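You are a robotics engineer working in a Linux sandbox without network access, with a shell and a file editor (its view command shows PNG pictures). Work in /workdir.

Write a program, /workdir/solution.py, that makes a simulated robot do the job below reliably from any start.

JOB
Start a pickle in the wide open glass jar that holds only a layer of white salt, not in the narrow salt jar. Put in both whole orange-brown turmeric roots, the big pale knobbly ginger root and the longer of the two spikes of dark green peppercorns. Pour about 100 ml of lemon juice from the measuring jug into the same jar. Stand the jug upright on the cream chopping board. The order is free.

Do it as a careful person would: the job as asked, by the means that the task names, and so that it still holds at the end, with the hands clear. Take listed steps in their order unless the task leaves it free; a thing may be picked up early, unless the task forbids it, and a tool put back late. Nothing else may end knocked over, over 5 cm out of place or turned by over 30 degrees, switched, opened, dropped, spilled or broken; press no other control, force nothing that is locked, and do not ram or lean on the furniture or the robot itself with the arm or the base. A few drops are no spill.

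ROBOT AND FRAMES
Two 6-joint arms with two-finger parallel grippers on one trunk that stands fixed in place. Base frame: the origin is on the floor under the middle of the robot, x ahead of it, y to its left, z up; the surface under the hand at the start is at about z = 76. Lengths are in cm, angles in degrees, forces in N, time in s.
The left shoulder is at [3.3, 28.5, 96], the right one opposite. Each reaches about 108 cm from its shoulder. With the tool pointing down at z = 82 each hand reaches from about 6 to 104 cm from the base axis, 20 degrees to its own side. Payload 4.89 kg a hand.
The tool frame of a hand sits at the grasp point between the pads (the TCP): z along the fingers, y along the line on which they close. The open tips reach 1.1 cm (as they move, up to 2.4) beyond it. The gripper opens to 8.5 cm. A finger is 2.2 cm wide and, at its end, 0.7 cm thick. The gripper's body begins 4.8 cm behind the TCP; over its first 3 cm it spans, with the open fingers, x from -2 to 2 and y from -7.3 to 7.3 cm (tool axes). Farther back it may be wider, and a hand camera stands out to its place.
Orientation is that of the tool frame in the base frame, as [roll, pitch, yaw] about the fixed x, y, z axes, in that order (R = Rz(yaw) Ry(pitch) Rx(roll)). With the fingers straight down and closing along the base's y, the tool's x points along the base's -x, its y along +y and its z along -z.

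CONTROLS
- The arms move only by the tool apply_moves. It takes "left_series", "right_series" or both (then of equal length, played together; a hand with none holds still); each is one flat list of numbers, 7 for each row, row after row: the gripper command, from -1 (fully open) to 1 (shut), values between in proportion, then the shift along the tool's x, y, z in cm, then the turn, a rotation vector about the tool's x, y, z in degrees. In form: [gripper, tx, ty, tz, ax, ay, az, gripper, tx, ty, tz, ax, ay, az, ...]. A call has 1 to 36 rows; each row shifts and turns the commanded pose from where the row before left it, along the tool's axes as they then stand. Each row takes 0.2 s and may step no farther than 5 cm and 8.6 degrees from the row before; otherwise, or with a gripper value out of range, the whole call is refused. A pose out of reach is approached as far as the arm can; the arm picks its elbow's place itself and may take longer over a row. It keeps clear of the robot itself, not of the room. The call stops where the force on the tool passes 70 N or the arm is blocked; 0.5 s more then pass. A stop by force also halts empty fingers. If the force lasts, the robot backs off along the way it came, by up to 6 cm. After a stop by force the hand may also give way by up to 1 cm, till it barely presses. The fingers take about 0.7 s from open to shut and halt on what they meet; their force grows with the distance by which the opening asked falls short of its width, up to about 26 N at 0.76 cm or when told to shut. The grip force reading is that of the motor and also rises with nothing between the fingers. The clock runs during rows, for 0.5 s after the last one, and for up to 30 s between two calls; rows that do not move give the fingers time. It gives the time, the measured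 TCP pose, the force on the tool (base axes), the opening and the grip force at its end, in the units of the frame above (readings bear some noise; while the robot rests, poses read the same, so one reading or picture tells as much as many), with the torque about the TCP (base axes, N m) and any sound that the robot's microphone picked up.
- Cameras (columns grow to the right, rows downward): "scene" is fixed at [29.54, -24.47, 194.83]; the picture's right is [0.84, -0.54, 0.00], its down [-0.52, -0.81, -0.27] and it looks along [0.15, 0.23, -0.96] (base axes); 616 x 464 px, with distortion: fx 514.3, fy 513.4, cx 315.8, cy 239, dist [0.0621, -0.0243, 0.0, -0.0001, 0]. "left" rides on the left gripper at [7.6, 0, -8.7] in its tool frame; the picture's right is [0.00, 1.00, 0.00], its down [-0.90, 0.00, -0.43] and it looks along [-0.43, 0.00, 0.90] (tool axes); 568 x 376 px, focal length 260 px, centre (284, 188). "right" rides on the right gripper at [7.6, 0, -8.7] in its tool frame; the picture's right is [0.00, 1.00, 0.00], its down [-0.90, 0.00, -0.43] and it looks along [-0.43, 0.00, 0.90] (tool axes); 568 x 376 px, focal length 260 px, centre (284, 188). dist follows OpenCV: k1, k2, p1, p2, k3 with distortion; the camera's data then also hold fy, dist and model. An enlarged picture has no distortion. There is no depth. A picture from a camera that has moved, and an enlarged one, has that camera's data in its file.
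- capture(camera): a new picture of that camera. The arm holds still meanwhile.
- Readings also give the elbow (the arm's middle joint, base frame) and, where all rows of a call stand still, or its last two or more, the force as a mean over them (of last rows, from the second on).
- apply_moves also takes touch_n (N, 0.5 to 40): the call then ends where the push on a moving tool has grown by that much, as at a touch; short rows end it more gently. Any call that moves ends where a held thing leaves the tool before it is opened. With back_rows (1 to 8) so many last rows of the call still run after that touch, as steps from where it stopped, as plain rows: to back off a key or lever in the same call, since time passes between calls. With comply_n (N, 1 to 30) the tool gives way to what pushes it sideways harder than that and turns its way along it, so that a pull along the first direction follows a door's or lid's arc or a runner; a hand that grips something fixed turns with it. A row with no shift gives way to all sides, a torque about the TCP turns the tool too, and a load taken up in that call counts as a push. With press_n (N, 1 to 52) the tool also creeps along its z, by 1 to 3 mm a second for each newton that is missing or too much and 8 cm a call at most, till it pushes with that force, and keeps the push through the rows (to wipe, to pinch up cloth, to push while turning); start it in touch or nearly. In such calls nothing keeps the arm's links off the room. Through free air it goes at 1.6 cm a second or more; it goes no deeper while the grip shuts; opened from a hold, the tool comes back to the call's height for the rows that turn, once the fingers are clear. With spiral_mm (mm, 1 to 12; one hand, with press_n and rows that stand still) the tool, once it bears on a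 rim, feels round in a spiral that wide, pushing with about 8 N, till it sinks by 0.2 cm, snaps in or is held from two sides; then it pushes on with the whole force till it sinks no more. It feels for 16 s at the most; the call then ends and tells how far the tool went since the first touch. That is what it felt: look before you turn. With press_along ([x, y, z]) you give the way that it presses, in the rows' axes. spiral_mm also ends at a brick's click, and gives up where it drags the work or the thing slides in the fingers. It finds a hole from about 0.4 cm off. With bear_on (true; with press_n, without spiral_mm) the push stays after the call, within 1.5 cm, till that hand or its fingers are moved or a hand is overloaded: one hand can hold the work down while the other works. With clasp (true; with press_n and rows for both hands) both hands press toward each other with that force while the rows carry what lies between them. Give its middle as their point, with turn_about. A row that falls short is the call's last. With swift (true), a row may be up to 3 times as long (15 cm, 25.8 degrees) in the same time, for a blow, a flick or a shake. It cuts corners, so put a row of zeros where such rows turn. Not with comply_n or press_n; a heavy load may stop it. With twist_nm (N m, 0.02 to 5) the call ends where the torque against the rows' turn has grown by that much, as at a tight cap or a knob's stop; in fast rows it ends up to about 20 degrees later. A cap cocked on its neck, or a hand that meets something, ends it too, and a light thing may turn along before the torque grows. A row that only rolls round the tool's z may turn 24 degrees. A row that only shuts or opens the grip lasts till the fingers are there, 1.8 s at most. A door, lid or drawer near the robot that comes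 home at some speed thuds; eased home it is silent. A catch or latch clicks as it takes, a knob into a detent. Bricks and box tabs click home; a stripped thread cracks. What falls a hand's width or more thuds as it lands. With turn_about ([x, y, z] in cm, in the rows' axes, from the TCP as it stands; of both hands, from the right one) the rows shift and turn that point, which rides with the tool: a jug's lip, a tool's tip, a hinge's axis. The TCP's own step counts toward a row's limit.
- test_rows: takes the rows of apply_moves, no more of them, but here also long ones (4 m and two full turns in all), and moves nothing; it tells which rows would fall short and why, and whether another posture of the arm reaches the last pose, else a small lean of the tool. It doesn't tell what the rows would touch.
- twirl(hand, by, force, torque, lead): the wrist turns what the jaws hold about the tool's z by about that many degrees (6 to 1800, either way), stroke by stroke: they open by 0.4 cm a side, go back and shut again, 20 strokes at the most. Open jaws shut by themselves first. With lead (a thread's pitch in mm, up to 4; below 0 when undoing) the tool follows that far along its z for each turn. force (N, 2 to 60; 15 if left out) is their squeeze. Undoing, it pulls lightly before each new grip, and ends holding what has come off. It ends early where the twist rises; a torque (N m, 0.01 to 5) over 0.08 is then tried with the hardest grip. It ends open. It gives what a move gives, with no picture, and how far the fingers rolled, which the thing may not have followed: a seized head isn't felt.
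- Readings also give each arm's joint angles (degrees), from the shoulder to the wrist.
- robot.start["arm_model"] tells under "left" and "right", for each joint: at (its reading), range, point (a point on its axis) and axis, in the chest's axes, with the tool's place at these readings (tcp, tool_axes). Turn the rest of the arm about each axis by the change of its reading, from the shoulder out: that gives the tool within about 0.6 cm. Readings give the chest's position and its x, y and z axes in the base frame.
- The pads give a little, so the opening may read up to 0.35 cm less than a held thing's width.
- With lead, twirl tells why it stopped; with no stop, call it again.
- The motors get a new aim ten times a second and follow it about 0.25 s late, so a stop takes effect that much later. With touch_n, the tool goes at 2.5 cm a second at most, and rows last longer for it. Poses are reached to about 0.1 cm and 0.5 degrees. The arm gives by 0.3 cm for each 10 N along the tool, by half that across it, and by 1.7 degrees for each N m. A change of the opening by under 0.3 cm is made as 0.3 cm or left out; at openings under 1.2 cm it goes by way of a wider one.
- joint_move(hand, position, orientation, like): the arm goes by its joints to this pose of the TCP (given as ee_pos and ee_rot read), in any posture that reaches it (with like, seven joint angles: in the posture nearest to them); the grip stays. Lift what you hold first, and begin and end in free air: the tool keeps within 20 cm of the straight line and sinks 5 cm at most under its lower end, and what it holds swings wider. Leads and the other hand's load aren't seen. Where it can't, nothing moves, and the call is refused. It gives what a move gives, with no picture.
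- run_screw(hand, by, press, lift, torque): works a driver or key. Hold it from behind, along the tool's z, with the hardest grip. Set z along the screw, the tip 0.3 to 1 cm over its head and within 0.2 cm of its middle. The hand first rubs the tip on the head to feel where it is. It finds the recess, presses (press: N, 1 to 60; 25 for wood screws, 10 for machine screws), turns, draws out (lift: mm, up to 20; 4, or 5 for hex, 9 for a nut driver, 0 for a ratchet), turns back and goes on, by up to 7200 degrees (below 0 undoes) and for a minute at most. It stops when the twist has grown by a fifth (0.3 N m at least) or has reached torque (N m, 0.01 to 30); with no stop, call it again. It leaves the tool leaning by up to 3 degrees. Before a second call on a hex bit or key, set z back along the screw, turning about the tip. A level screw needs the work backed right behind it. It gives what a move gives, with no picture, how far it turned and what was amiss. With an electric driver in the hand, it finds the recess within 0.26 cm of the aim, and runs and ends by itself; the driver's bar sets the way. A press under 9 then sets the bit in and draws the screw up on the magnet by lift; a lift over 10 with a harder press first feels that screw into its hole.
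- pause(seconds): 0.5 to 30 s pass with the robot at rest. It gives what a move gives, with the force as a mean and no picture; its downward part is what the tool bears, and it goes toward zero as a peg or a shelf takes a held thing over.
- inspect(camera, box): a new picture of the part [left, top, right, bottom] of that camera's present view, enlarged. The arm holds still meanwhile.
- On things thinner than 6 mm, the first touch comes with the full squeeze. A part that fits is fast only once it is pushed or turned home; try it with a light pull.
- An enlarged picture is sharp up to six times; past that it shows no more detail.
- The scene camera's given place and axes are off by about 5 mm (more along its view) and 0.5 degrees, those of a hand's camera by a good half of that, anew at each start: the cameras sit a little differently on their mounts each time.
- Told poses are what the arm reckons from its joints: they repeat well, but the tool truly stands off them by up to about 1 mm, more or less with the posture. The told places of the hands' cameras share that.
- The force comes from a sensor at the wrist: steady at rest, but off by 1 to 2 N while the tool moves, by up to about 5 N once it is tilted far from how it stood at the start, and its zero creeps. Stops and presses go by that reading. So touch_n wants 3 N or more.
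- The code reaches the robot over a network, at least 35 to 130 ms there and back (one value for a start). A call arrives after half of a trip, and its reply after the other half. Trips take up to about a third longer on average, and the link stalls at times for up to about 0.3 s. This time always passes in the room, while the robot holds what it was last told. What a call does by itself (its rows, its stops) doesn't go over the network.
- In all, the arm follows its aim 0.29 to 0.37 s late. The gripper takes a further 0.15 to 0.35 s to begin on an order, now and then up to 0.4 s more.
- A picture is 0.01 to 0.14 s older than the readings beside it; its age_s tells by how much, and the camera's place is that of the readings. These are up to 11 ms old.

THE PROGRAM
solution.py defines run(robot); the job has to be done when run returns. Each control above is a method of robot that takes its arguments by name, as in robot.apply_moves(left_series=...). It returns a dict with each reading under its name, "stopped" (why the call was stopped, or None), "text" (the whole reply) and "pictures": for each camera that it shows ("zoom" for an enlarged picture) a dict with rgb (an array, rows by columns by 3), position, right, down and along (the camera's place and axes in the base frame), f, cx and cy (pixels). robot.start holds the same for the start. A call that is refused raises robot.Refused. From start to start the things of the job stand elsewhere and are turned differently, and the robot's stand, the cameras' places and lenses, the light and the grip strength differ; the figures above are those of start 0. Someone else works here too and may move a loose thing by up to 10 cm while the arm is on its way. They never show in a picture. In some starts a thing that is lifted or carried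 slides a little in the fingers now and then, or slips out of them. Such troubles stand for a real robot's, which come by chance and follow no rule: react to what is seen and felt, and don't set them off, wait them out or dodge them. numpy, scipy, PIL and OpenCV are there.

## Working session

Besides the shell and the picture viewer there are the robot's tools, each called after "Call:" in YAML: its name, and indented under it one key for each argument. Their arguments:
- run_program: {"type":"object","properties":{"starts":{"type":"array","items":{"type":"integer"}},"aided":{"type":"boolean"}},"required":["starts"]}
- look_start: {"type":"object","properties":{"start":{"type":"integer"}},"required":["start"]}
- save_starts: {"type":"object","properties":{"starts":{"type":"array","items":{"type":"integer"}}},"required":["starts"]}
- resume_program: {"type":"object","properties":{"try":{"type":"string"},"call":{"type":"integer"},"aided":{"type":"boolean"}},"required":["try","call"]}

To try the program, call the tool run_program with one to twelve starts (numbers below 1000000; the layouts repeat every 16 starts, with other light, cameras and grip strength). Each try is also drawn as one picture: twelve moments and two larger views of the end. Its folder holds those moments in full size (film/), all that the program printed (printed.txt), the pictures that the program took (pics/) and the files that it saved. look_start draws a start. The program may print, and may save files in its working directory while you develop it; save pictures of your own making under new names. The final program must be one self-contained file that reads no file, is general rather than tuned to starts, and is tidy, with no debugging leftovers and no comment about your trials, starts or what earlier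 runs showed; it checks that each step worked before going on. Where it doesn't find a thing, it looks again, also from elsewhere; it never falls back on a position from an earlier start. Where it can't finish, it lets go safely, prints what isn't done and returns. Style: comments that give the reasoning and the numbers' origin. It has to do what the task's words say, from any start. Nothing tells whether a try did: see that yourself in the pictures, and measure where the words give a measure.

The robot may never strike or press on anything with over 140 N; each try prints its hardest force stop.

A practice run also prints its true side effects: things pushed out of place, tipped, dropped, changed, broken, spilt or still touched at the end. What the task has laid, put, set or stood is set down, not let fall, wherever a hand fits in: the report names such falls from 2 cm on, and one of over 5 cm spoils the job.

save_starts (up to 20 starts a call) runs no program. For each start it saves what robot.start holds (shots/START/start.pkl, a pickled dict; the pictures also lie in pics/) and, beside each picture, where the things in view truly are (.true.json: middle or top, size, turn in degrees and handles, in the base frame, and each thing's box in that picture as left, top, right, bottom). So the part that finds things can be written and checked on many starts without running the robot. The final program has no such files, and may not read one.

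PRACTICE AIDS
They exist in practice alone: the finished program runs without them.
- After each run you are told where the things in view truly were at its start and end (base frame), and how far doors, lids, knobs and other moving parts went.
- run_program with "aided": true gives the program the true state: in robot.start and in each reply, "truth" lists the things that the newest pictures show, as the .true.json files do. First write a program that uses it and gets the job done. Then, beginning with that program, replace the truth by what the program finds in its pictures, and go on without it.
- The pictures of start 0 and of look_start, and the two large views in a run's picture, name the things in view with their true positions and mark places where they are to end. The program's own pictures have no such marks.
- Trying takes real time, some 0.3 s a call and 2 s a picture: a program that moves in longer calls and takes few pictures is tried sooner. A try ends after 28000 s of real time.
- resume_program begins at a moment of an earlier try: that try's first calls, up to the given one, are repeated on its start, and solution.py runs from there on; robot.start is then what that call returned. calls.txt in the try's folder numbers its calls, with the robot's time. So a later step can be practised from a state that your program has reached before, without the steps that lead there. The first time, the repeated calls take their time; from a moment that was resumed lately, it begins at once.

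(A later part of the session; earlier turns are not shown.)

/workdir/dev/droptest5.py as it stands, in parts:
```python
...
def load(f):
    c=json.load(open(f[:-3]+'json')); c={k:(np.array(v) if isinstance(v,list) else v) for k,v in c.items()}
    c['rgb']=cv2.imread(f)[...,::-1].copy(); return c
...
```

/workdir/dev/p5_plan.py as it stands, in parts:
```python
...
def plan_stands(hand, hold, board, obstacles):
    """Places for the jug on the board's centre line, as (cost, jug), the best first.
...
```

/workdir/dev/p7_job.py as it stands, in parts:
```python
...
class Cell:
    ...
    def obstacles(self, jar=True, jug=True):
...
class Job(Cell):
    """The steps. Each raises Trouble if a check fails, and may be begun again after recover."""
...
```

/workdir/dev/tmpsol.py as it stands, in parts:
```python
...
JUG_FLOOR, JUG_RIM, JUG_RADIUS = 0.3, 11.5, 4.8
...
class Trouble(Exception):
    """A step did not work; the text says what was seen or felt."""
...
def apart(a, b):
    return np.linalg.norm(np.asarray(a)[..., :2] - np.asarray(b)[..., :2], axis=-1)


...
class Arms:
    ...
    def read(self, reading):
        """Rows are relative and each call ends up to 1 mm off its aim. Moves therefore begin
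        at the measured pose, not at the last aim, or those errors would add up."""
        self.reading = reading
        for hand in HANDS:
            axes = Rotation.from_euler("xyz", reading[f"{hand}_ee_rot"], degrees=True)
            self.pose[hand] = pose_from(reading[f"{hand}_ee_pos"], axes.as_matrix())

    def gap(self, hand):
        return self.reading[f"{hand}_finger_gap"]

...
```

```bash
cd /workdir && sed -n 900,1300p solution.py
```

```text
    dry = np.interp(millilitres, contents(steep, 0.0), steep) - 5
    rows = round(amount / 8)

    def profile(peak):
        return [*np.linspace(dry, peak, 4 + rows), *[peak] * rows,
                *np.linspace(peak, dry, 4 + rows // 3)]

    peaks = dry + np.arange(5, 35, 1.0)
    yields = [poured_by(profile(peak), millilitres) for peak in peaks]
    return profile(np.interp(amount, yields, peaks))


def pour_pose(jar, spout, hold, tilt):
    """The jug tilted with its lip over the jar's middle, since a thin stream curls 2 cm back
    and a full one leaps as far ahead. The heights keep its belly 1.5 cm over the rim."""
    above = np.interp(tilt, [0, 20, 35, 45, 55, 65, 80], [14, 13, 8, 5.6, 4.2, 3.2, 2.4])
    axes = jug_axes(spout, tilt)
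    return hand_on(Jug(at_height(jar, JAR_RIM + above) - axes @ LIP, axes), hold)


def peek_pose(pose, place):
    """The pose shifted so that the camera looks down on a place, past the jug."""
    return make_pose(place[:2] + 6 * heading(pose[5]), pose[2] + 1, pose[5], pose[3:5])


def jar_peek(jar, spout, hold):
    return peek_pose(pour_pose(jar, spout, hold, 0), jar)


def board_peek(stand, hold):
    pose = raised(hand_on(stand, hold), ABOVE_HOLD)
    return peek_pose(pose, pose)


def plan_pours(hand, hold, jar, last_tilt, obstacles):
    """Headings of the spout from which the whole pour is in reach, as (cost, heading)."""
    found = []
    for spout in range(-180, 180, 10):
        poses = [pour_pose(jar, spout, hold, tilt) for tilt in np.linspace(0, last_tilt, 9)]
        poses = np.array([jar_peek(jar, spout, hold), *poses])
        joints = solve_arm(hand, poses)[0]
        spare = joint_slack(joints).min()
        if spare > 2 and np.abs(np.diff(joints, axis=0)).max() < 60:
            free = room(hand, poses, jug_load(hold).with_hand(), obstacles).min()
            if free > 2.5:
                found.append((max(25 - spare, 0) + 3 * max(6 - free, 0), spout))
    return sorted(found)


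def plan_stands(hand, hold, board, obstacles):
    """Places for the jug on the board's centre line, as (cost, jug), the best first.

    The board's far end has a slot and a red spike on it, so the jug keeps to the middle.
    Let go, it may rock and turn; within 90 cm of the shoulder its handle stays in reach.
    """
    outward = heading(board.yaw) * np.sign(heading(board.yaw) @ board.centre)
    carried, found = jug_load(hold).with_hand(JUG_OPENING - JUG_GAP), []
    for shift, spout in product((-3, -4.5, -6, -7.5), range(-180, 180, 15)):
        jug = Jug(at_height(board.centre + shift * outward, BOARD_TOP), jug_axes(spout))
        pose = hand_on(jug, hold)
        poses = np.array([pose, raised(pose, ABOVE_HOLD), board_peek(jug, hold)])
        spare = slack(hand, *poses)
        if spare > 1 and room(hand, poses, carried, obstacles).min() > 2:
            too_far = max(apart(jug.foot, SHOULDER[hand]) - 90, 0)
            found.append((max(20 - spare, 0) - 2 * (shift + 3) + 3 * too_far, jug))
    return sorted(found, key=lambda stand: stand[0])


# ------------------------------------------------------------------------------ moving

OPEN = 8.5


class Arms:
    """Sends rows and takes pictures; keeps the pose and the asked opening of each hand."""

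    def __init__(self, robot):
        self.robot = robot
        self.pose = {}
        self.read(robot.start)
        self.start_pose = dict(self.pose)
        self.opening = dict.fromkeys(HANDS, OPEN)
        self.camera_shift = {}

    def read(self, reading):
        """Rows are relative and each call ends up to 1 mm off its aim. Moves therefore begin
        at the measured pose, not at the last aim, or those errors would add up."""
        self.reading = reading
        for hand in HANDS:
            axes = Rotation.from_euler("xyz", reading[f"{hand}_ee_rot"], degrees=True)
            self.pose[hand] = pose_from(reading[f"{hand}_ee_pos"], axes.as_matrix())

    def gap(self, hand):
        return self.reading[f"{hand}_finger_gap"]

    def wait(self, seconds):
        self.read(self.robot.pause(seconds=seconds))

    def play(self, hand, poses, **options):
        """One row from each pose to the next. False if the hand stopped or fell short."""
        axes = axes_of(poses)
        back = np.swapaxes(axes[:-1], 1, 2)
        rows = np.column_stack([
            np.full(len(back), 1 - 2 * self.opening[hand] / OPEN),
            np.einsum("nij,nj->ni", back, np.diff(poses[:, :3], axis=0)),
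            Rotation.from_matrix(back @ axes[1:]).as_rotvec(degrees=True)])
        for first in range(0, len(rows), 36):
            series = {f"{hand}_series": rows[first:first + 36].ravel().tolist()}
            self.read(self.robot.apply_moves(**series, **options))
            aim = poses[min(first + 36, len(rows))]
            if self.reading["stopped"] or not alike(aim, self.pose[hand], 1.5, 4):
                return False
        return True

    def follow(self, hand, route, gently=False):
        """Along waypoints that begin at the hand. Gently, for the juice, is half as fast,
        in legs that each start and end softly within one call."""
        if not gently:
            return self.play(hand, along_path(route, 4.5, 8.0))
        poses = along_path(route, 2.4, 6.0)
        legs = int(np.ceil((len(poses) - 1) / 29))
        cuts = np.linspace(0, len(poses) - 1, legs + 1).round().astype(int)
        return all(self.play(hand, along_path(poses[a:b + 1], 2.4, 6.0, eased=True))
                   for a, b in zip(cuts, cuts[1:]))

    def line(self, hand, goal, step=2.0, touch=None):
        """Straight to a pose near by; with touch (N), only until the hand meets something."""
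        start = self.pose[hand]
        goal = np.append(goal[:5], start[5] + wrap(goal[5] - start[5]))
        options = {"touch_n": touch} if touch else {}
        return self.play(hand, along_path([start, goal], step, 7.0), **options)

    def set_fingers(self, hand, opening):
        """Opening 0 grips with the full force. The second row lets the fingers settle."""
        self.opening[hand] = float(np.clip(opening, 0, OPEN))
        self.play(hand, np.array([self.pose[hand]] * 3))

    def hidden(self, hand, load):
        """Convex pieces that cover the gripper and its load in the hand's own camera."""
        half = self.gap(hand) / 2
        tip = fingertip(2 * half)
        pad = list(product((-1.5, 1.5), (half - 0.3, half + 1.8), (tip + 0.4, tip - 4.2)))
        links = [(x, y, z) for x in (-2.3, 2.3) for y, z in (
            (half - 0.3, tip - 3.8), (half + 3.5, tip - 4.3), (7.6, tip - 9.3), (0.3, -7))]
        pieces = [np.array(piece) * [1, side, 1] for piece in (pad, links) for side in (-1, 1)]
        pieces.append(np.array(list(product((-2.3, 2.3), (-4, 4), (-4.5, -7)))))
        if load is not None:
            margins = 0.6 * np.concatenate([np.eye(3), -np.eye(3)])
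            pieces.append(np.concatenate([load.points + margin for margin in margins]))
        return [to_base(self.pose[hand], piece) for piece in pieces]

    def scene(self):
        return View(self.robot.capture(camera="scene")["pictures"]["scene"])

    def look(self, hand, load=None, around=None):
        """A view from a hand's camera; with around (points), enlarged till they fill it."""
        self.wait(0.5)      # the picture is older than the readings, so the hand must rest
        pose = self.pose[hand]
        if around is None:
            picture = self.robot.capture(camera=hand)["pictures"][hand]
        else:
            first = self.robot.start["pictures"][hand]
            size = np.array(first["rgb"].shape[1::-1])
            corners = View(first).pixels(to_base(self.start_pose[hand], to_tool(pose, around)))
            span = size * np.clip((np.ptp(corners, axis=0) / size).max(), 1 / 6, 1)
            corner = np.clip((corners.min(0) + corners.max(0) - span) / 2, 0, size - span)
            box = [int(value) for value in (*corner, *(corner + span))]
            picture = self.robot.inspect(camera=hand, box=box)["pictures"]["zoom"]
        position = picture["position"] + axes_of(pose) @ self.camera_shift.get(hand, np.zeros(3))
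        return View({**picture, "position": position}, self.hidden(hand, load))


# ------------------------------------------------------------------- finding the things

WORK_CENTRE, WORK_HALF = np.array([62.0, -10.0]), 45.0      # what the two hands reach
LOOKOUTS = [(42, 5), (65, 18), (85, 8), (88, -18), (64, -10), (66, -38), (42, -28)]
MOVED = 12.0        # someone may shift a thing by 10 cm; it is looked for this far round


def around(centre, top):
    ring = centre[:2] + 9 * heading(np.arange(0, 360, 30))
    return np.concatenate([at_height(ring, TABLE), at_height(ring, top)])


class Cell:
    """What is known about the table, and the ways of getting about and looking at it."""

    def __init__(self, robot):
        self.arms = Arms(robot)
        self.hand = None            # the one that is not parked
        self.load = None            # what it holds
        self.hold = None            # how it holds the jug, if that is its load
        self.board = self.jar = self.jug = None
        self.bystanders = []
        self.salt_jars = []         # beside the root or spike that was seen last
        self.hints = {}             # kind -> places where such a thing was last seen

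    def obstacles(self, jar=True, jug=True):
        found = list(self.bystanders)
        if jar and self.jar is not None:
            found.append((*self.jar, JAR_RADIUS, JAR_RIM))
        if jug and self.jug is not None and self.hold is None:
            for along, radius in ((0.4, JUG_LIP - 0.4), (2 - JUG_HANDLE, 2.0)):
                x, y, top = self.jug.at([along, 0, JUG_RIM])
                found.append((x, y, radius, top))
        return found

    def route(self, hand, start, goal, load=None):
        juice = self.hold is not None
        # A root that slipped out over the jug could not be fished out again.
        return find_route(hand, start, goal, load.with_hand() if load else hand_points(OPEN),
                          self.obstacles(), juice, self.jug.foot if load and not juice else None)

    def can_visit(self, hand, pose):
        """Whether an empty hand gets to a pose, and from there back to where it is parked."""
        return self.route(hand, self.arms.pose[hand], pose) and self.route(hand, pose, PARKED[hand])

    def travel(self, hand, goal):
        if self.hand != hand:
            self.park()
        self.hand = hand
        if alike(self.arms.pose[hand], goal, 0.2, 0.7):
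            return
        route = self.route(hand, self.arms.pose[hand], goal, self.load)
        if route is None:
            raise Trouble(f"there is no free way for the {hand} arm")
        if not self.arms.follow(hand, route, gently=self.hold is not None):
            reason = self.arms.reading["stopped"] or "it fell short"
            self.arms.wait(1.0)     # if the load slipped out, the fingers take this long to shut
            raise Trouble(f"the {hand} hand stopped on its way: {reason}")

    def park(self):
        if self.hand:
            self.travel(self.hand, PARKED[self.hand])
        self.hand = None

    def look_poses(self, hand, point, distance):
        poses = [look_pose(hand, point, yaw, distance) for yaw in range(-180, 180, 20)]
        return [pose for pose in poses if slack(hand, pose) > 3
                and room(hand, pose[None], hand_points(OPEN), self.obstacles()).min() > 2]

    def hover_over(self, place, z, distance):
        """Bring an empty hand over a point, the one at work if it reaches well; or say no."""
        options = [(np.hypot(*pose[3:5]) + 0.05 * abs(wrap(pose[5] - self.arms.pose[hand][5]))
                    + 12 * (hand != self.hand) + 0.1 * apart(place, SHOULDER[hand]), hand, pose)
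                   for hand in HANDS
                   for pose in self.look_poses(hand, at_height(place[:2], z), distance)]
        for _, hand, pose in sorted(options, key=lambda option: option[0]):
            if self.can_visit(hand, pose):
                self.arms.opening[hand] = OPEN
                self.travel(hand, pose)
                return True
        return False

    def behind_glass(self, view, solid):
        """Whether a thing is seen in or through a jar or the jug, where colours mislead."""
        sight = np.linspace(at_height(solid.centre, solid.floor), view.position, 200)
        return any(np.any((apart(sight, [x, y]) < radius) & (sight[:, 2] < top))
                   for x, y, radius, top in self.obstacles())

    def solids(self, view, kind, centre, half):
        return [solid for solid in find_solids(view, kind, centre, half, self.board)
                if not self.behind_glass(view, solid)]

    def guesses(self, view, kind, centre, half):
        """Places where a view from afar suggests a thing of a kind."""
        if kind == "board":
            return [board.centre for board in [find_board(view, centre, half)] if board]
        if kind == "jar":
            # Roots may hide the salt. The rim is too fine for the scene camera.
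            ring, share = find_jar(view, centre, half) if half < WORK_HALF else (None, 0)
            rims = [ring[:2]] if share > FAINT_RIM else []
            return find_salt(view, centre, half, self.board) + rims
        if kind == "jug":
            return find_juice(view, centre, half)
        places = [solid.centre for solid in self.solids(view, kind, centre, half)]
        if kind == "spike" and half == WORK_HALF:   # too thin for the scene camera to be sure
            places.append(self.board.centre)
        return places

    def leads(self, kind):
        """Where to look: where it was last seen, where a new scene picture suggests it, and
        where a hand's camera does from high over each part of the table."""
        while self.hints.get(kind):
            yield self.hints[kind].pop(0)
        self.park()
        yield from self.guesses(self.arms.scene(), kind, WORK_CENTRE, WORK_HALF)
        for place in np.array(LOOKOUTS, float):
            if self.hover_over(place, TABLE, 32):
                yield from self.guesses(self.arms.look(self.hand), kind, place, 22)

    def search(self, kind):
        """Follow the leads till a close look confirms one."""
        # The looks are from as near as shows the whole thing and its surroundings.
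        glass = {"jar": (JAR_RIM, JAR_LOOK), "jug": (TABLE + JUG_RIM, 14)}
        z, distance = glass.get(kind, (TABLE, 20))
        for place in self.leads(kind):
            for _ in range(3):
                found = self.hover_over(place, z, distance) and self.sight(kind, place)
                if not found:
                    break
                thing, seen_at = found
                if kind not in glass or apart(seen_at, place) < 3:
                    return thing
                place = seen_at     # glass is measured well only from straight above
        raise Trouble(f"the {kind} is nowhere in sight")

    def sight(self, kind, place):
        """From where the hand is: the thing near a place and where it is, or None."""
        hand = self.hand
        if kind == "jar":
            for box in (around(place, JAR_RIM), None):
                self.jar_view = self.arms.look(hand, self.load, box)
                ring, share = find_jar(self.jar_view, place, MOVED)
                # What lies this far to the side is looked at again from above.
                if share > PLAIN_RIM or (share > FAINT_RIM and apart(ring, place) > 3):
                    return ring, ring[:2]
        elif kind == "jug":
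            for box in (around(place, TABLE + JUG_RIM), None):
                view = self.arms.look(hand, None, box)
                for floor in (TABLE, BOARD_TOP):
                    jug = find_jug(view, place, MOVED, floor)
                    if jug and self.board.covers(jug.foot[:2]) == (floor == BOARD_TOP):
                        return jug, jug.foot[:2]
        else:
            view = self.arms.look(hand, self.load)
            board = find_board(view, place if kind == "board" else self.board.centre, MOVED)
            if kind == "board":
                return board and (board, board.centre)
            self.board = board or self.board
            for solid in self.solids(view, kind, place, MOVED + 2):
                self.salt_jars = find_salt_jars(view, solid.centre, self.board)
                return solid, solid.centre
        return None

    def align_camera(self, hand):
        """Two looks at the jar, with the wrist turned as far between them as it can be."""
        def turn(a, b):
            return abs(wrap(a[5] - b[5]))

        poses = self.look_poses(hand, at_height(self.jar, JAR_RIM), JAR_LOOK)
        pairs = [pair for pair in product(poses, poses) if turn(*pair) > 110]
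        now, looks = self.arms.pose[hand], []
        for pose in min(pairs, default=(), key=lambda pair: turn(now, pair[0]) - 2 * turn(*pair)):
            self.travel(hand, pose)
            found = self.sight("jar", self.jar)
            if found:
                looks.append((axes_of(self.arms.pose[hand]), self.jar_view.position, found[0]))
                self.jar = found[1]
        shift = camera_error(looks) if len(looks) == 2 else None
        if shift is not None and np.linalg.norm(shift) < 1.5:    # else the jar moved in between
            self.arms.camera_shift[hand] = shift
            self.jar = self.jar + (looks[1][0] @ shift)[:2]

    def survey(self):
        """Find the board, the jar and the jug, and take hints of the rest."""
        for hand in HANDS:
            self.hand = hand
            self.park()
        view = self.arms.scene()
        self.bystanders = find_pickle_jars(view, WORK_CENTRE, WORK_HALF)
        self.board = find_board(view, WORK_CENTRE, WORK_HALF) or self.search("board")
        for kind, last in (("jar", self.jar), ("jug", self.jug and self.jug.foot[:2])):
            self.hints[kind] = [] if last is None else [last]
            self.hints[kind] += self.guesses(view, kind, WORK_CENTRE, WORK_HALF)
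        self.jar = self.search("jar")[:2]
        for hand in sorted(HANDS, key=lambda hand: hand != self.hand):
            if hand not in self.arms.camera_shift:
                self.align_camera(hand)
        self.jug = self.search("jug")
        for kind in THICKNESS:
            seen = self.guesses(view, kind, WORK_CENTRE, WORK_HALF)
            self.hints[kind] = seen + [place for place in self.hints.get(kind, [])
                                       if all(apart(place, other) > 8 for other in seen)]


# ----------------------------------------------------------------------------- the job

# A jug that slides in the fingers tips up to 2.5 degrees farther, which is worth 26 ml. Juice
# cannot be taken back, so the first pour aims low enough to bear that and is then topped up.
FIRST_ML = 80.0
ENOUGH_ML = 93.0    # a top-up is good to about 6 ml, so a smaller one would gain nothing


class Job(Cell):
    """The steps. Each raises Trouble if a check fails, and may be begun again after recover."""

    def __init__(self, robot):
        super().__init__(robot)
        self.surveyed = False
        self.taken_from = None      # the pick or the standing jug, to undo it by
        self.full = None            # millilitres in the jug before any were poured
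        self.poured = 0.0
        self.has_poured = False

    # ---- roots and spike

    def put_in(self, kind):
        self.take(kind)
        try:
            self.lower_into_jar(kind)
```

```bash
cd /workdir && sed -n 1300,1625p solution.py
```

```text
            self.lower_into_jar(kind)
        except Trouble:
            self.hints[kind].insert(0, self.taken_from.grasp[:2] if self.holding() else
                                    self.arms.pose[self.hand][:2])
            raise

    def holding(self):
        return self.load is not None and self.arms.gap(self.hand) > 0.4

    def choose_pick(self, solid, looks):
        """One of the best pinches; of the poorer ones only if something is in their way."""
        ways, obstacles = pinches(solid), self.obstacles() + self.salt_jars
        for some in (ways[:400], ways[400:3000:3]):
            for pick in plan_picks(solid, some, self.arms.pose, obstacles, looks)[:40]:
                way = plan_lowering(pick.hand, pick.load, self.jar, self.obstacles(jar=False))
                if way and self.can_visit(pick.hand, pick.hover) and self.route(
                        pick.hand, pick.hover, jar_look(pick.hand, self.jar, way[3]), pick.load):
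                    return pick
        raise Trouble(f"no hand can take the {solid.kind} to the jar")

    def take(self, kind):
        arms, solid = self.arms, self.search(kind)
        self.hints[kind].insert(0, solid.centre)
        for looks in range(5):      # plan anew after each look, till the hand is where it starts
            pick = self.choose_pick(solid, max(looks, 1))
            if alike(arms.pose[pick.hand], pick.hover, 2.5, 25):
                break
            arms.opening[pick.hand] = OPEN
            self.travel(pick.hand, pick.hover)
            found = self.sight(kind, solid.centre)
            if found:
                self.hints[kind].pop(0)
            solid = found[0] if found else self.search(kind)
            self.hints[kind].insert(0, solid.centre)
        else:
            raise Trouble(f"the {kind} is not where it was after each look")
        hand = pick.hand
        arms.opening[hand] = pick.opening
        arms.line(hand, pick.hover)
        arms.line(hand, pick.grasp, 0.5, touch=5)
        if arms.pose[hand][2] > pick.grasp[2] + 0.5:
            raise Trouble(f"the fingers met something above the {kind}")
        arms.set_fingers(hand, 0)
        self.load, self.taken_from = pick.load, pick
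        self.load.width = arms.gap(hand)
        # A poor grip shows within the first 2 cm, from where the thing has no far to fall.
        for pose in (raised(pick.grasp, 1.5), pick.hover):
            if not arms.line(hand, pose, 1.5) or not self.holding():
                raise Trouble(f"the {kind} did not come up with the hand")
        if kind != "turmeric" and abs(arms.gap(hand) - self.load.width) > 0.5:
            raise Trouble(f"the {kind} turned in the fingers")
        self.load.width = arms.gap(hand)
        self.hints[kind].pop(0)

    def see_jar_again(self):
        """True if the jar is where it was thought to be; either way that is now known."""
        found = self.sight("jar", self.jar)
        if not found:
            raise Trouble("the jar is not in sight")
        before, self.jar = self.jar, found[1]
        return apart(before, self.jar) < 2.0

    def lower_into_jar(self, kind):
        arms, hand, load = self.arms, self.hand, self.load
        for _ in range(3):
            way = plan_lowering(hand, load, self.jar, self.obstacles(jar=False))
            if way is None:
                raise Trouble(f"the {hand} hand does not reach into the jar")
            look = jar_look(hand, self.jar, way[3])
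            self.travel(hand, look)
            if self.see_jar_again():
                break
        else:
            raise Trouble("the jar is not where it was after each look")
        before = self.jar_view
        over, low = lowering_poses(load, self.jar, *way[1:])
        self.travel(hand, over)
        # A touch near the end is the fingers on the rim or the thing on the others: it is in.
        arms.line(hand, low, 0.5, touch=4)
        inside = arms.pose[hand][2] < low[2] + 1.5
        if inside and self.holding():
            arms.set_fingers(hand, arms.gap(hand) + LET_GO)
            self.load = None
        arms.line(hand, over)
        if self.holding():
            raise Trouble(f"the {kind} met the jar's rim")
        self.load = None
        arms.set_fingers(hand, OPEN)
        self.travel(hand, look)
        self.see_jar_again()
        if newly_in_jar(before, self.jar_view, kind, self.jar) < SOLID_SIZE[kind][0] / 4:
            raise Trouble(f"the {kind} does not show in the jar")

    # ---- the jug

    def jug_gets(self, hand, hold, start, goal):
        carried = jug_load(hold).with_hand()
        return find_route(hand, start, goal, carried, self.obstacles(jug=False), upright=True)

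    def choose_stand(self, hand, hold, start):
        """The best (cost, standing jug) on the board to which there is a way, or None."""
        for cost, stand in plan_stands(hand, hold, self.board, self.obstacles(jug=False))[:12]:
            if self.jug_gets(hand, hold, start, board_peek(stand, hold)):
                return cost, stand
        return None

    def choose_pour(self, hand, hold, start):
        """The best (cost, heading of the spout) to which there is a way, or None. It costs
        extra if the jug would have to change hands to get to the board afterwards."""
        last_tilt = max(pour_tilts(self.full, WANTED_ML)) + 6
        pours = plan_pours(hand, hold, self.jar, last_tilt, self.obstacles(False, False))
        options = []
        for cost, spout in pours[:5]:
            peek = jar_peek(self.jar, spout, hold)
            if self.jug_gets(hand, hold, start, peek):
                onward = self.choose_stand(hand, hold, peek)
                options.append((cost + min(onward[0] if onward else 30, 30), spout))
        return min(options, default=None)

    def choose_hold(self, purpose):
        """The hand and hold that suit a purpose best: choose_pour or choose_stand."""
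        options = []
        for hand, hold in product(HANDS, holds(self.jug)):
            grasp = hand_on(self.jug, hold)
            poses = np.linspace(grasp, raised(grasp, ABOVE_HOLD), 3)
            spare = slack(hand, *poses)
            free = room(hand, poses, hand_points(JUG_OPENING), self.obstacles(jug=False)).min()
            way = spare > 1 and free > 0.8 and purpose(hand, hold, raised(grasp, 3))
            if way:
                options.append((max(20 - spare, 0) + 5 * max(4 - free, 0) + way[0], hand, hold))
        if not options:
            raise Trouble("no hand can take the jug where it has to go")
        return min(options, key=lambda option: option[0])[1:]

    def find_standing_jug(self):
        """Measure the jug from above, and with that how much has been poured. Just set down,
        it may rock and its juice swing, so two looks in a row have to agree."""
        earlier = None
        for _ in range(6):
            self.hints["jug"] = [self.jug.foot[:2]]
            self.jug = self.search("jug")
            if (earlier and apart(earlier.foot, self.jug.foot) < 0.2
                    and abs(earlier.level - self.jug.level) < 0.1):
                break
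            earlier = self.jug
        else:
            raise Trouble("the jug does not come to rest")
        left = juice_volume((earlier.level + self.jug.level) / 2)
        if not self.has_poured:
            self.full = left
        self.poured = self.full - left

    def take_jug(self, purpose):
        arms = self.arms
        hand, hold = self.choose_hold(purpose)
        arms.opening[hand] = JUG_OPENING
        self.travel(hand, raised(hand_on(self.jug, hold), ABOVE_HOLD))
        seen = measure_jug(arms.look(hand), self.jug)
        if seen is None or apart(seen.foot, self.jug.foot) > 1.5:
            raise Trouble("the jug is not where it was")
        self.jug.foot[:2] = seen.foot[:2]
        grasp = hand_on(self.jug, hold)
        arms.line(hand, raised(grasp, ABOVE_HOLD))
        if not arms.line(hand, grasp, 0.5, touch=5):
            raise Trouble("the fingers met the jug's rim or handle")
        arms.set_fingers(hand, 0)
        self.check_clamp(JUG_GAP, 0.2)
        self.load, self.hold, self.taken_from = jug_load(hold), hold, self.jug
        arms.follow(hand, [grasp, raised(grasp, 3)], gently=True)
        self.check_clamp(JUG_GAP, 0.2)
        self.load.width = arms.gap(hand)

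    def check_clamp(self, gap, tolerance):
        if abs(self.arms.gap(self.hand) - gap) > tolerance:
            raise Trouble("the fingers are not flat on the jug's handle and wall")

    def bring_over_jar(self):
        """Returns the heading of the spout."""
        for _ in range(3):
            way = self.choose_pour(self.hand, self.hold, self.arms.pose[self.hand])
            if way is None:
                break
            self.travel(self.hand, jar_peek(self.jar, way[1], self.hold))
            if self.see_jar_again():
                self.travel(self.hand, pour_pose(self.jar, way[1], self.hold, 0))
                return way[1]
        raise Trouble("the jug cannot be brought over the jar")

    def tip(self, spout, tilts):
        poses = [pour_pose(self.jar, spout, self.hold, tilt) for tilt in tilts]
        return self.arms.play(self.hand, np.array([self.arms.pose[self.hand], *poses]))

    def pour_once(self, spout):
        """The flowing part is one call, so that a stall of the link cannot prolong it."""
        amount = min(WANTED_ML - self.poured, FIRST_ML)
        tilts = pour_tilts(self.full - self.poured, amount)
        done = self.tip(spout, np.linspace(0, tilts[0], 17)[1:])
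        if done:
            self.has_poured = True
            done = self.tip(spout, tilts)
        axis = jug_in(self.arms.pose[self.hand], self.hold).axes[:, 2]
        tilt = np.degrees(np.arctan2(np.hypot(*axis[:2]), axis[2]))
        if not (self.tip(spout, np.linspace(tilt, 0, 21)[1:]) and done):
            raise Trouble("the arm was stopped while it poured")

    def pour(self):
        for _ in range(4):
            self.find_standing_jug()
            if self.poured >= ENOUGH_ML:
                return
            self.take_jug(self.choose_pour)
            spout = self.bring_over_jar()
            # A slide of 1 cm toward the handle's bend, where the jug could pivot, narrows the
            # gap by this much; it is then set down and taken anew.
            self.check_clamp(self.load.width, 0.06)
            self.pour_once(spout)
            # If this hand does not reach the board, the other one takes over from the table.
            self.set_jug_down(self.bring_over_board() or self.taken_from)
        raise Trouble(f"only {self.poured:.0f} ml have run out")

    def bring_over_board(self):
        """Returns the jug as it is to stand there, or None if this hand does not reach."""
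        for _ in range(3):
            way = self.choose_stand(self.hand, self.hold, self.arms.pose[self.hand])
            if way is None:
                break
            self.travel(self.hand, board_peek(way[1], self.hold))
            found = self.sight("board", self.board.centre)
            self.board = found[0] if found else self.board
            if self.board.covers(way[1].foot[:2], -5.5):
                return way[1]
        return None

    def set_jug_down(self, stand):
        """Lower it till it bears on something, which must be at the height expected."""
        arms, hand = self.arms, self.hand
        pose = hand_on(stand, self.hold)
        self.travel(hand, raised(pose, 3))
        touched = not arms.line(hand, raised(pose, -1), 0.15, touch=4)
        if not touched or not -0.5 < arms.pose[hand][2] - pose[2] < 2.5:
            arms.line(hand, raised(pose, 3), 0.5)
            raise Trouble("the jug did not touch down where it should")
        # The fingers open bit by bit, so that the jug settles between the pads.
        for opening in (JUG_GAP + 0.35, JUG_GAP + 0.8, JUG_OPENING):
            arms.set_fingers(hand, opening)
        self.load = self.hold = None
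        self.jug = stand
        arms.line(hand, raised(pose, ABOVE_HOLD), 1.0)

    def jug_is_on_board(self):
        self.find_standing_jug()
        self.board = find_board(self.arms.look(self.hand), self.board.centre, MOVED) or self.board
        return self.board.covers(self.jug.foot[:2], -4.0)       # the radius of its foot

    def stand_jug(self):
        if self.jug_is_on_board():
            return
        self.take_jug(self.choose_stand)
        stand = self.bring_over_board()
        if stand is None:
            raise Trouble("the jug cannot be brought over the board")
        self.set_jug_down(stand)
        if not self.jug_is_on_board():
            raise Trouble("the jug does not stand wholly on the board")

    # ---- when a step fails

    def recover(self):
        """Put back what is still held, and draw the hand up into free air."""
        arms, hand = self.arms, self.hand
        if hand is None:
            return
        if self.holding() and self.hold is not None:
            self.set_jug_down(self.taken_from)
        elif self.holding():
            if apart(arms.pose[hand], self.taken_from.grasp) > 1:
                self.travel(hand, self.taken_from.hover)
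            arms.line(hand, raised(self.taken_from.grasp, 0.1), 0.5, touch=4)
        self.load = self.hold = None
        if arms.opening[hand] == 0:
            arms.set_fingers(hand, arms.gap(hand) + 2.5)
        low = to_base(arms.pose[hand], hand_points(OPEN))[:, 2].min()
        arms.line(hand, raised(arms.pose[hand], np.clip(JAR_RIM + 1 - low, 0, 9)))

    def attempt(self, step, *arguments):
        """Try a step a few times; after a failure, let go and look over the table again."""
        for _ in range(3):
            try:
                if not self.surveyed:
                    self.recover()
                    self.survey()
                    self.surveyed = True
                step(*arguments)
                return True
            except (Trouble, self.arms.robot.Refused) as trouble:
                print(f"Trouble: {trouble}.")
                self.surveyed = False
        return False

    def withdraw(self):
        """Let go of whatever is held and park; False if that did not work."""
        try:
            self.recover()
            self.park()
        except (Trouble, self.arms.robot.Refused) as trouble:
            print(f"Trouble: {trouble}.")
            return False
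        return True


def run(robot):
    job = Job(robot)
    # The solids go in first, so that they splash nothing. The ginger leads: the hand does not
    # fit far into the jar, and the light pieces then have the shortest fall and do not rebound.
    steps = [("the ginger root into the jar", job.put_in, "ginger"),
             ("the long pepper spike into the jar", job.put_in, "spike"),
             ("the first turmeric root into the jar", job.put_in, "turmeric"),
             ("the second turmeric root into the jar", job.put_in, "turmeric"),
             ("100 ml of juice into the jar", job.pour),
             ("the jug onto the board", job.stand_jug)]
    for _ in range(2):      # what failed may work later: the jug may have been in its way
        steps = [step for step in steps if not job.attempt(*step[1:])]
    undone = [step[0] for step in steps] + ([] if job.withdraw() else ["the hands clear"])
    print("Not done: " + "; ".join(undone) + "." if undone else
          f"Done; {job.poured:.0f} ml of juice were poured.")
```

```bash
cd /workdir && cat dev/mk.sh && cat dev/shim.py && cat dev/exp10.py && ls dev/*.py | tr '\n' ' ' && grep -n "left_lying\|def choose_stand" -A4 dev/p7_job.py
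```

```text
cd /workdir; cat dev/p1_head.py dev/p2_kin.py dev/p3_vis.py dev/p4_glass.py dev/p5_plan.py dev/p6_arms.py dev/p7_job.py "$@" > solution.py; python3 -m py_compile solution.py

# ---------------- development shim
Arms.measured=lambda s,h: s.pose[h]
import pickle, sys, os, time
np.set_printoptions(precision=2, suppress=True, linewidth=200, legacy='1.25')
LAST={'truth':[], 'n':0}; SC=[]
def NOTE(*a,**k): SC.append(a)
def DBG(job,*a): print(f"[{job.arms.reading['time_s']:.0f}]",*[round(float(x),2) if isinstance(x,(float,np.floating)) else x for x in a],flush=True)
def _save(self,v,camera,load):
    LAST['n']+=1; f=sys._getframe(2); who=f.f_code.co_name+'-'+f.f_back.f_code.co_name
    pickle.dump(dict(pic=v.camera,hidden=self.hidden(camera,load) if camera in HANDS else (),truth=LAST['truth'],camera=camera,pose=self.measured(camera) if camera in HANDS else None,loaded=load is not None,time=self.reading['time_s']),open(f"v{LAST['n']:03d}_{who}.pkl",'wb'))
    return v
_look=Arms.look; _scene=Arms.scene
def look(self,hand,load=None,around=None): return _save(self,_look(self,hand,load,around),hand,load)
def scene(self): return _save(self,_scene(self),'scene',None)
Arms.look=look; Arms.scene=scene
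def TRUE(n): return [t for t in LAST['truth'] if t['name']==n]
def INHAND(job):
    t=TRUE('measuring jug'); p=job.arms.measured(job.hand)
    return t and (to_tool(p,np.array(t[0]['centre'])),to_tool(p,np.array(t[0]['handles'][0])),t[0]['tilt'])
def RELEASE(job): pass
def WATCH(job): pass
_sight=Cell.sight
def sight(self,kind,place):
    SC.clear(); r=_sight(self,kind,place)
    if not r: DBG(self,'  no sight',kind,place,'v',LAST['n'],SC)
    elif apart(r[1],place)>3: DBG(self,'  sight off',kind,place,r[1],'v',LAST['n'])
    return r
Cell.sight=sight
_play=Arms.play
def play(self,hand,poses,**o):
    ok=_play(self,hand,poses,**o); m=self.measured(hand); d=m-poses[-1]; d[5]=wrap(d[5])
    if not ok: print('  !! play',self.reading['time_s'],sys._getframe(2).f_code.co_name,(self.reading['stopped'] or '')[:110],d,self.reading[hand+'_force'],[l[:150] for l in self.reading['text'].split('\n') if 'reach' in l])
    h=[l for l in self.reading['text'].split('\n') if l.startswith('heard')]
    if h: print('  ',self.reading['time_s'],h)
    return ok
Arms.play=play
class Spy:
    def __init__(s,r): s.r=r; s.start=r.start; s.Refused=r.Refused; LAST['truth']=r.start.get('truth',[]); s.known={}
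    def __getattr__(s,n):
        def f(**k):
            r=getattr(s.r,n)(**k)
            if 'truth' in r and 'left_ee_pos' in r:
                for name in {t['name'] for t in r['truth']}:
                    if name in ('peppercorn','garlic bulb'): continue
                    now=[np.array(t.get('centre',t.get('top'))) for t in r['truth'] if t['name']==name]
                    old=s.known.get(name,[])
                    if len(now)<len(old): continue
                    for p in now if len(now)==len(old) else []:
                        d=min(np.linalg.norm(o-p) for o in old)
                        near=min(np.linalg.norm(r[h+'_ee_pos']-p)+99*(r[h+'_finger_gap']>6) for h in HANDS)
                        if d>1 and near>12 and not any(apart(p,j)<6 for j in s.known.get('wide jar',[]) if name!='wide jar'): print('  ** MOVED',r['time_s'],name,round(d,1),p,[r[h+'_ee_pos'] for h in HANDS])
                    s.known[name]=now
                LAST['truth']=r['truth']
            return r
        return f
_run=run
def run(robot):
    import traceback, contextlib
    t0=time.time()
    with open('log.txt','w') as f, contextlib.redirect_stdout(f):
        try: _run(Spy(robot))
        except Exception as e: traceback.print_exc(file=f)
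    L=open('log.txt').read().split('\n')
    print('\n'.join([l[:120] for l in L[:-2] if l.startswith('Trouble') or 'MOVED' in l][:6]+L[-2:-1]), round(time.time()-t0),'s real',round(time.process_time()),'s cpu')

def run(robot):
    import contextlib
    with open('log.txt','w') as f, contextlib.redirect_stdout(f):
        job=Job(robot); job.survey()
        job.jar=np.array([62.0,34.0]) if job.jar[1]<18 else np.array([45.0,36.0])
        job.see_jar_again=lambda: True
        job.pour(); a=job.poured
        job.find_standing_jug(); job.park()
    print('full %.1f poured %.1f %.1f'%(job.full,a,job.poured))
dev/apptest.py dev/base.py dev/closestat.py dev/dips.py dev/droptest.py dev/droptest2.py dev/droptest3.py dev/droptest4.py dev/droptest5.py dev/droptest6.py dev/e1.py dev/e2.py dev/e3.py dev/e4.py dev/e5.py dev/exp1.py dev/exp10.py dev/exp2.py dev/exp3.py dev/exp4.py dev/exp5.py dev/exp6.py dev/exp7.py dev/exp8.py dev/exp9.py dev/falsetest.py dev/fdata.py dev/final.py dev/final_027.py dev/final_032.py dev/final_035.py dev/final_036.py dev/final_040.py dev/final_056.py dev/final_058.py dev/flow.py dev/gingerstat.py dev/held.py dev/held2.py dev/held3.py dev/inhand.py dev/jars.py dev/joblib.py dev/jugcheck.py dev/jugset.py dev/kin_test.py dev/lib.py dev/mont.py dev/p1_head.py dev/p2_kin.py dev/p3_vis.py dev/p4_glass.py dev/p5_plan.py dev/p6_arms.py dev/p7_job.py dev/pickcmp.py dev/plantest.py dev/pm.py dev/pourdata.py dev/pourtest.py dev/replay10.py dev/replay106.py dev/replay139.py dev/replay78.py dev/replay78b.py dev/replay90.py dev/replay96.py dev/replay98.py dev/ringshow.py dev/ringstat.py dev/routetest.py dev/salttest.py dev/scenetest.py dev/sheet.py dev/shim.py dev/solution_dev_backup.py dev/spiketest.py dev/t.py dev/t2.py dev/t3.py dev/tmpsol.py dev/turmtest.py dev/turntest.py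 dev/turntest2.py dev/turntest3.py dev/tv.py dev/vis0.py dev/vm.py 338:    def choose_stand(self, hand, hold, start):
339-        """The best (cost, standing jug) on the board to which there is a way, or None."""
340-        for cost, stand in plan_stands(hand, hold, self.board, self.obstacles(jug=False))[:12]:
341-            if self.jug_gets(hand, hold, start, board_peek(stand, hold)):
342-                return cost, stand
```

```bash
cd /workdir && python3 - <<'E'
p='dev/p7_job.py'; s=open(p).read()
def rep(a,b):
    global s
    assert s.count(a)==1,(a,s.count(a)); s=s.replace(a,b)
rep('''        self.full = None            # millilitres''','''        self.still_lying = {}       # kind -> points of one that was found but not yet lifted
        self.full = None            # millilitres''')
rep('''            pick = self.choose_pick(solid, max(looks, 1))
''','''            self.still_lying[kind] = solid.points
            pick = self.choose_pick(solid, max(looks, 1))
''')
rep('''        self.load.width = arms.gap(hand)
        self.hints[kind].pop(0)
''','''        self.load.width = arms.gap(hand)
        self.hints[kind].pop(0)
        del self.still_lying[kind]
''')
rep('''        """The best (cost, standing jug) on the board to which there is a way, or None."""
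        for cost, stand in plan_stands(hand, hold, self.board, self.obstacles(jug=False))[:12]:
''','''        """The best (cost, standing jug) on a free part of the board with a way there, or None."""
        stands = plan_stands(hand, hold, self.board, self.obstacles(jug=False))
        for points in self.still_lying.values():
            stands = [way for way in stands if apart(points, way[1].foot).min() > JUG_RADIUS]
        for cost, stand in stands[:12]:
''')
open(p,'w').write(s)
E
sed -n '/def take(self/,/def see_jar_again/p' dev/p7_job.py
cat > dev/exp11.py <<'E'

_choose=Job.choose_pick
FAILS={'n':0}
def choose_pick(self,solid,looks):
    if solid.kind=='spike' and FAILS['n']<3:
        FAILS['n']+=1
        raise Trouble('forced failure of the spike step')
    return _choose(self,solid,looks)
Job.choose_pick=choose_pick
E
sh dev/mk.sh dev/shim.py dev/exp11.py
```

```text
    def take(self, kind):
        arms, solid = self.arms, self.search(kind)
        self.hints[kind].insert(0, solid.centre)
        for looks in range(5):      # plan anew after each look, till the hand is where it starts
            self.still_lying[kind] = solid.points
            pick = self.choose_pick(solid, max(looks, 1))
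            if alike(arms.pose[pick.hand], pick.hover, 2.5, 25):
                break
            arms.opening[pick.hand] = OPEN
            self.travel(pick.hand, pick.hover)
            found = self.sight(kind, solid.centre)
            if found:
                self.hints[kind].pop(0)
            solid = found[0] if found else self.search(kind)
            self.hints[kind].insert(0, solid.centre)
        else:
            raise Trouble(f"the {kind} is not where it was after each look")
        hand = pick.hand
        DBG(self,'pick',kind,hand,pick.grasp,pick.load.width)
        arms.opening[hand] = pick.opening
        arms.line(hand, pick.hover)
        arms.line(hand, pick.grasp, 0.5, touch=5)
        if arms.pose[hand][2] > pick.grasp[2] + 0.5:
            raise Trouble(f"the fingers met something above the {kind}")
        arms.set_fingers(hand, 0)
        self.load, self.taken_from = pick.load, pick
        self.load.width = arms.gap(hand)
        DBG(self,'gripped',arms.gap(hand))
        # A poor grip shows within the first 2 cm, from where the thing has no far to fall.
        for pose in (raised(pick.grasp, 1.5), pick.hover):
            if not arms.line(hand, pose, 1.5) or not self.holding():
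                raise Trouble(f"the {kind} did not come up with the hand")
        DBG(self,'lifted',arms.gap(hand))
        if kind != "turmeric" and abs(arms.gap(hand) - self.load.width) > 0.5:
            raise Trouble(f"the {kind} turned in the fingers")
        self.load.width = arms.gap(hand)
        self.hints[kind].pop(0)
        del self.still_lying[kind]

    def see_jar_again(self):
```

Call:
run_program:
  starts: [3,8,15]
  aided: true

```text
start 3: the program ran to its end; ended at 562 s after 286 calls; force stops 0; side effects: none; picture: runs/059_start3/film.png
truly, at the start (base frame, cm): turmeric root middle [77.9, -6.7, 76.8], turned 139.0 degrees; wide jar middle [56.7, 16.3, 83.6], turned -74.0 degrees; turmeric root middle [48.9, -12.7, 76.8], turned 3.0 degrees; ginger root middle [83.9, -21.2, 77.4], turned -133.0 degrees; green pepper spike middle [91.1, 14.8, 77.4], turned 95.0 degrees; measuring jug middle [66.6, -0.8, 81.8], turned -166.0 degrees; chopping board top [93.8, 12.1, 76.8], turned 133.0 degrees
truly, at the end (base frame, cm): turmeric root middle [56.8, 17.4, 80.0], turned 114.0 degrees; wide jar middle [56.7, 16.3, 83.6], turned -74.0 degrees; ginger root middle [56.6, 14.6, 78.0], turned -174.0 degrees; green pepper spike middle [58.0, 17.8, 81.2], turned 3.0 degrees; measuring jug middle [90.8, 11.0, 82.6], turned 134.0 degrees; chopping board top [93.8, 12.1, 76.8], turned 133.0 degrees
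truly, parts that move: lighter button slides from 0 (shut) to 4 (open) mm: -0 at the start, -0 to -0 on the way, -0 at the end
Trouble: forced failure of the spike step.
Trouble: forced failure of the spike step.
Trouble: forced failure of the spike step.
Trouble: no hand can take the jug where it has to go.
Trouble: no hand can take the jug where it has to go.
Trouble: no hand can take the jug where it has to go.
Done; 113 ml of juice were poured. 2142 s real 41 s cpu

start 8: the program ran to its end; ended at 508 s after 281 calls; force stops 0; side effects: none; picture: runs/059_start8/film.png
truly, at the start (base frame, cm): turmeric root middle [48.1, -18.8, 76.8], turned 114.0 degrees; wide jar middle [56.8, 22.6, 83.6], turned -74.0 degrees; turmeric root middle [58.3, -20.3, 76.8], turned -99.0 degrees; ginger root middle [84.3, -17.5, 77.4], turned -55.0 degrees; green pepper spike middle [88.5, 12.4, 77.4], turned -138.0 degrees; measuring jug middle [57.9, -0.4, 81.8], turned 75.0 degrees; chopping board top [93.8, 12.1, 76.8], turned 133.0 degrees
truly, at the end (base frame, cm): turmeric root middle [53.8, 24.3, 78.0], turned 157.0 degrees; wide jar middle [56.8, 22.6, 83.6], turned -74.0 degrees; turmeric root middle [55.1, 19.9, 79.3], turned 179.0 degrees; ginger root middle [57.5, 21.4, 78.0], turned -139.0 degrees; green pepper spike middle [57.4, 24.3, 80.1], turned 56.0 degrees; measuring jug middle [91.4, 11.6, 82.6], turned 157.0 degrees; chopping board top [93.8, 12.1, 76.8], turned 133.0 degrees
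truly, parts that move: lighter button slides from 0 (shut) to 4 (open) mm: -0 at the start, -0 to -0 on the way, -0 at the end
Trouble: forced failure of the spike step.
Trouble: forced failure of the spike step.
Trouble: forced failure of the spike step.
Trouble: no hand can take the jug where it has to go.
Trouble: no hand can take the jug where it has to go.
Trouble: no hand can take the jug where it has to go.
Done; 108 ml of juice were poured. 2048 s real 41 s cpu

start 15: the program ran to its end; ended at 575 s after 306 calls; force stops 0; side effects: none; picture: runs/059_start15/film.png
truly, at the start (base frame, cm): turmeric root middle [31.6, -10.9, 76.8], turned 129.0 degrees; wide jar middle [67.8, 13.1, 83.6], turned -15.0 degrees; turmeric root middle [44.2, -23.8, 76.8], turned -101.0 degrees; ginger root middle [76.8, -36.6, 77.4], turned -4.0 degrees; green pepper spike middle [80.3, -15.4, 77.4], turned 84.0 degrees; measuring jug middle [43.7, 4.2, 81.8], turned 20.0 degrees; chopping board top [84.8, -17.8, 76.8], turned 88.0 degrees
truly, at the end (base frame, cm): turmeric root middle [66.5, 14.8, 78.1], turned 179.0 degrees; wide jar middle [67.8, 13.2, 83.6], turned -16.0 degrees; turmeric root middle [64.5, 15.5, 78.0], turned 159.0 degrees; ginger root middle [69.7, 13.6, 79.1], turned 97.0 degrees; green pepper spike middle [65.7, 10.7, 78.1], turned 171.0 degrees; measuring jug middle [82.3, -17.1, 82.6], turned 124.0 degrees; chopping board top [84.8, -17.8, 76.8], turned 88.0 degrees
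truly, parts that move: lighter button slides from 0 (shut) to 4 (open) mm: -0 at the start, -0 to -0 on the way, -0 at the end
Trouble: forced failure of the spike step.
Trouble: forced failure of the spike step.
Trouble: forced failure of the spike step.
Trouble: no hand can take the jug where it has to go.
Trouble: no hand can take the jug where it has to go.
Trouble: no hand can take the jug where it has to go.
Done; 98 ml of juice were poured. 1322 s real 43 s cpu
```

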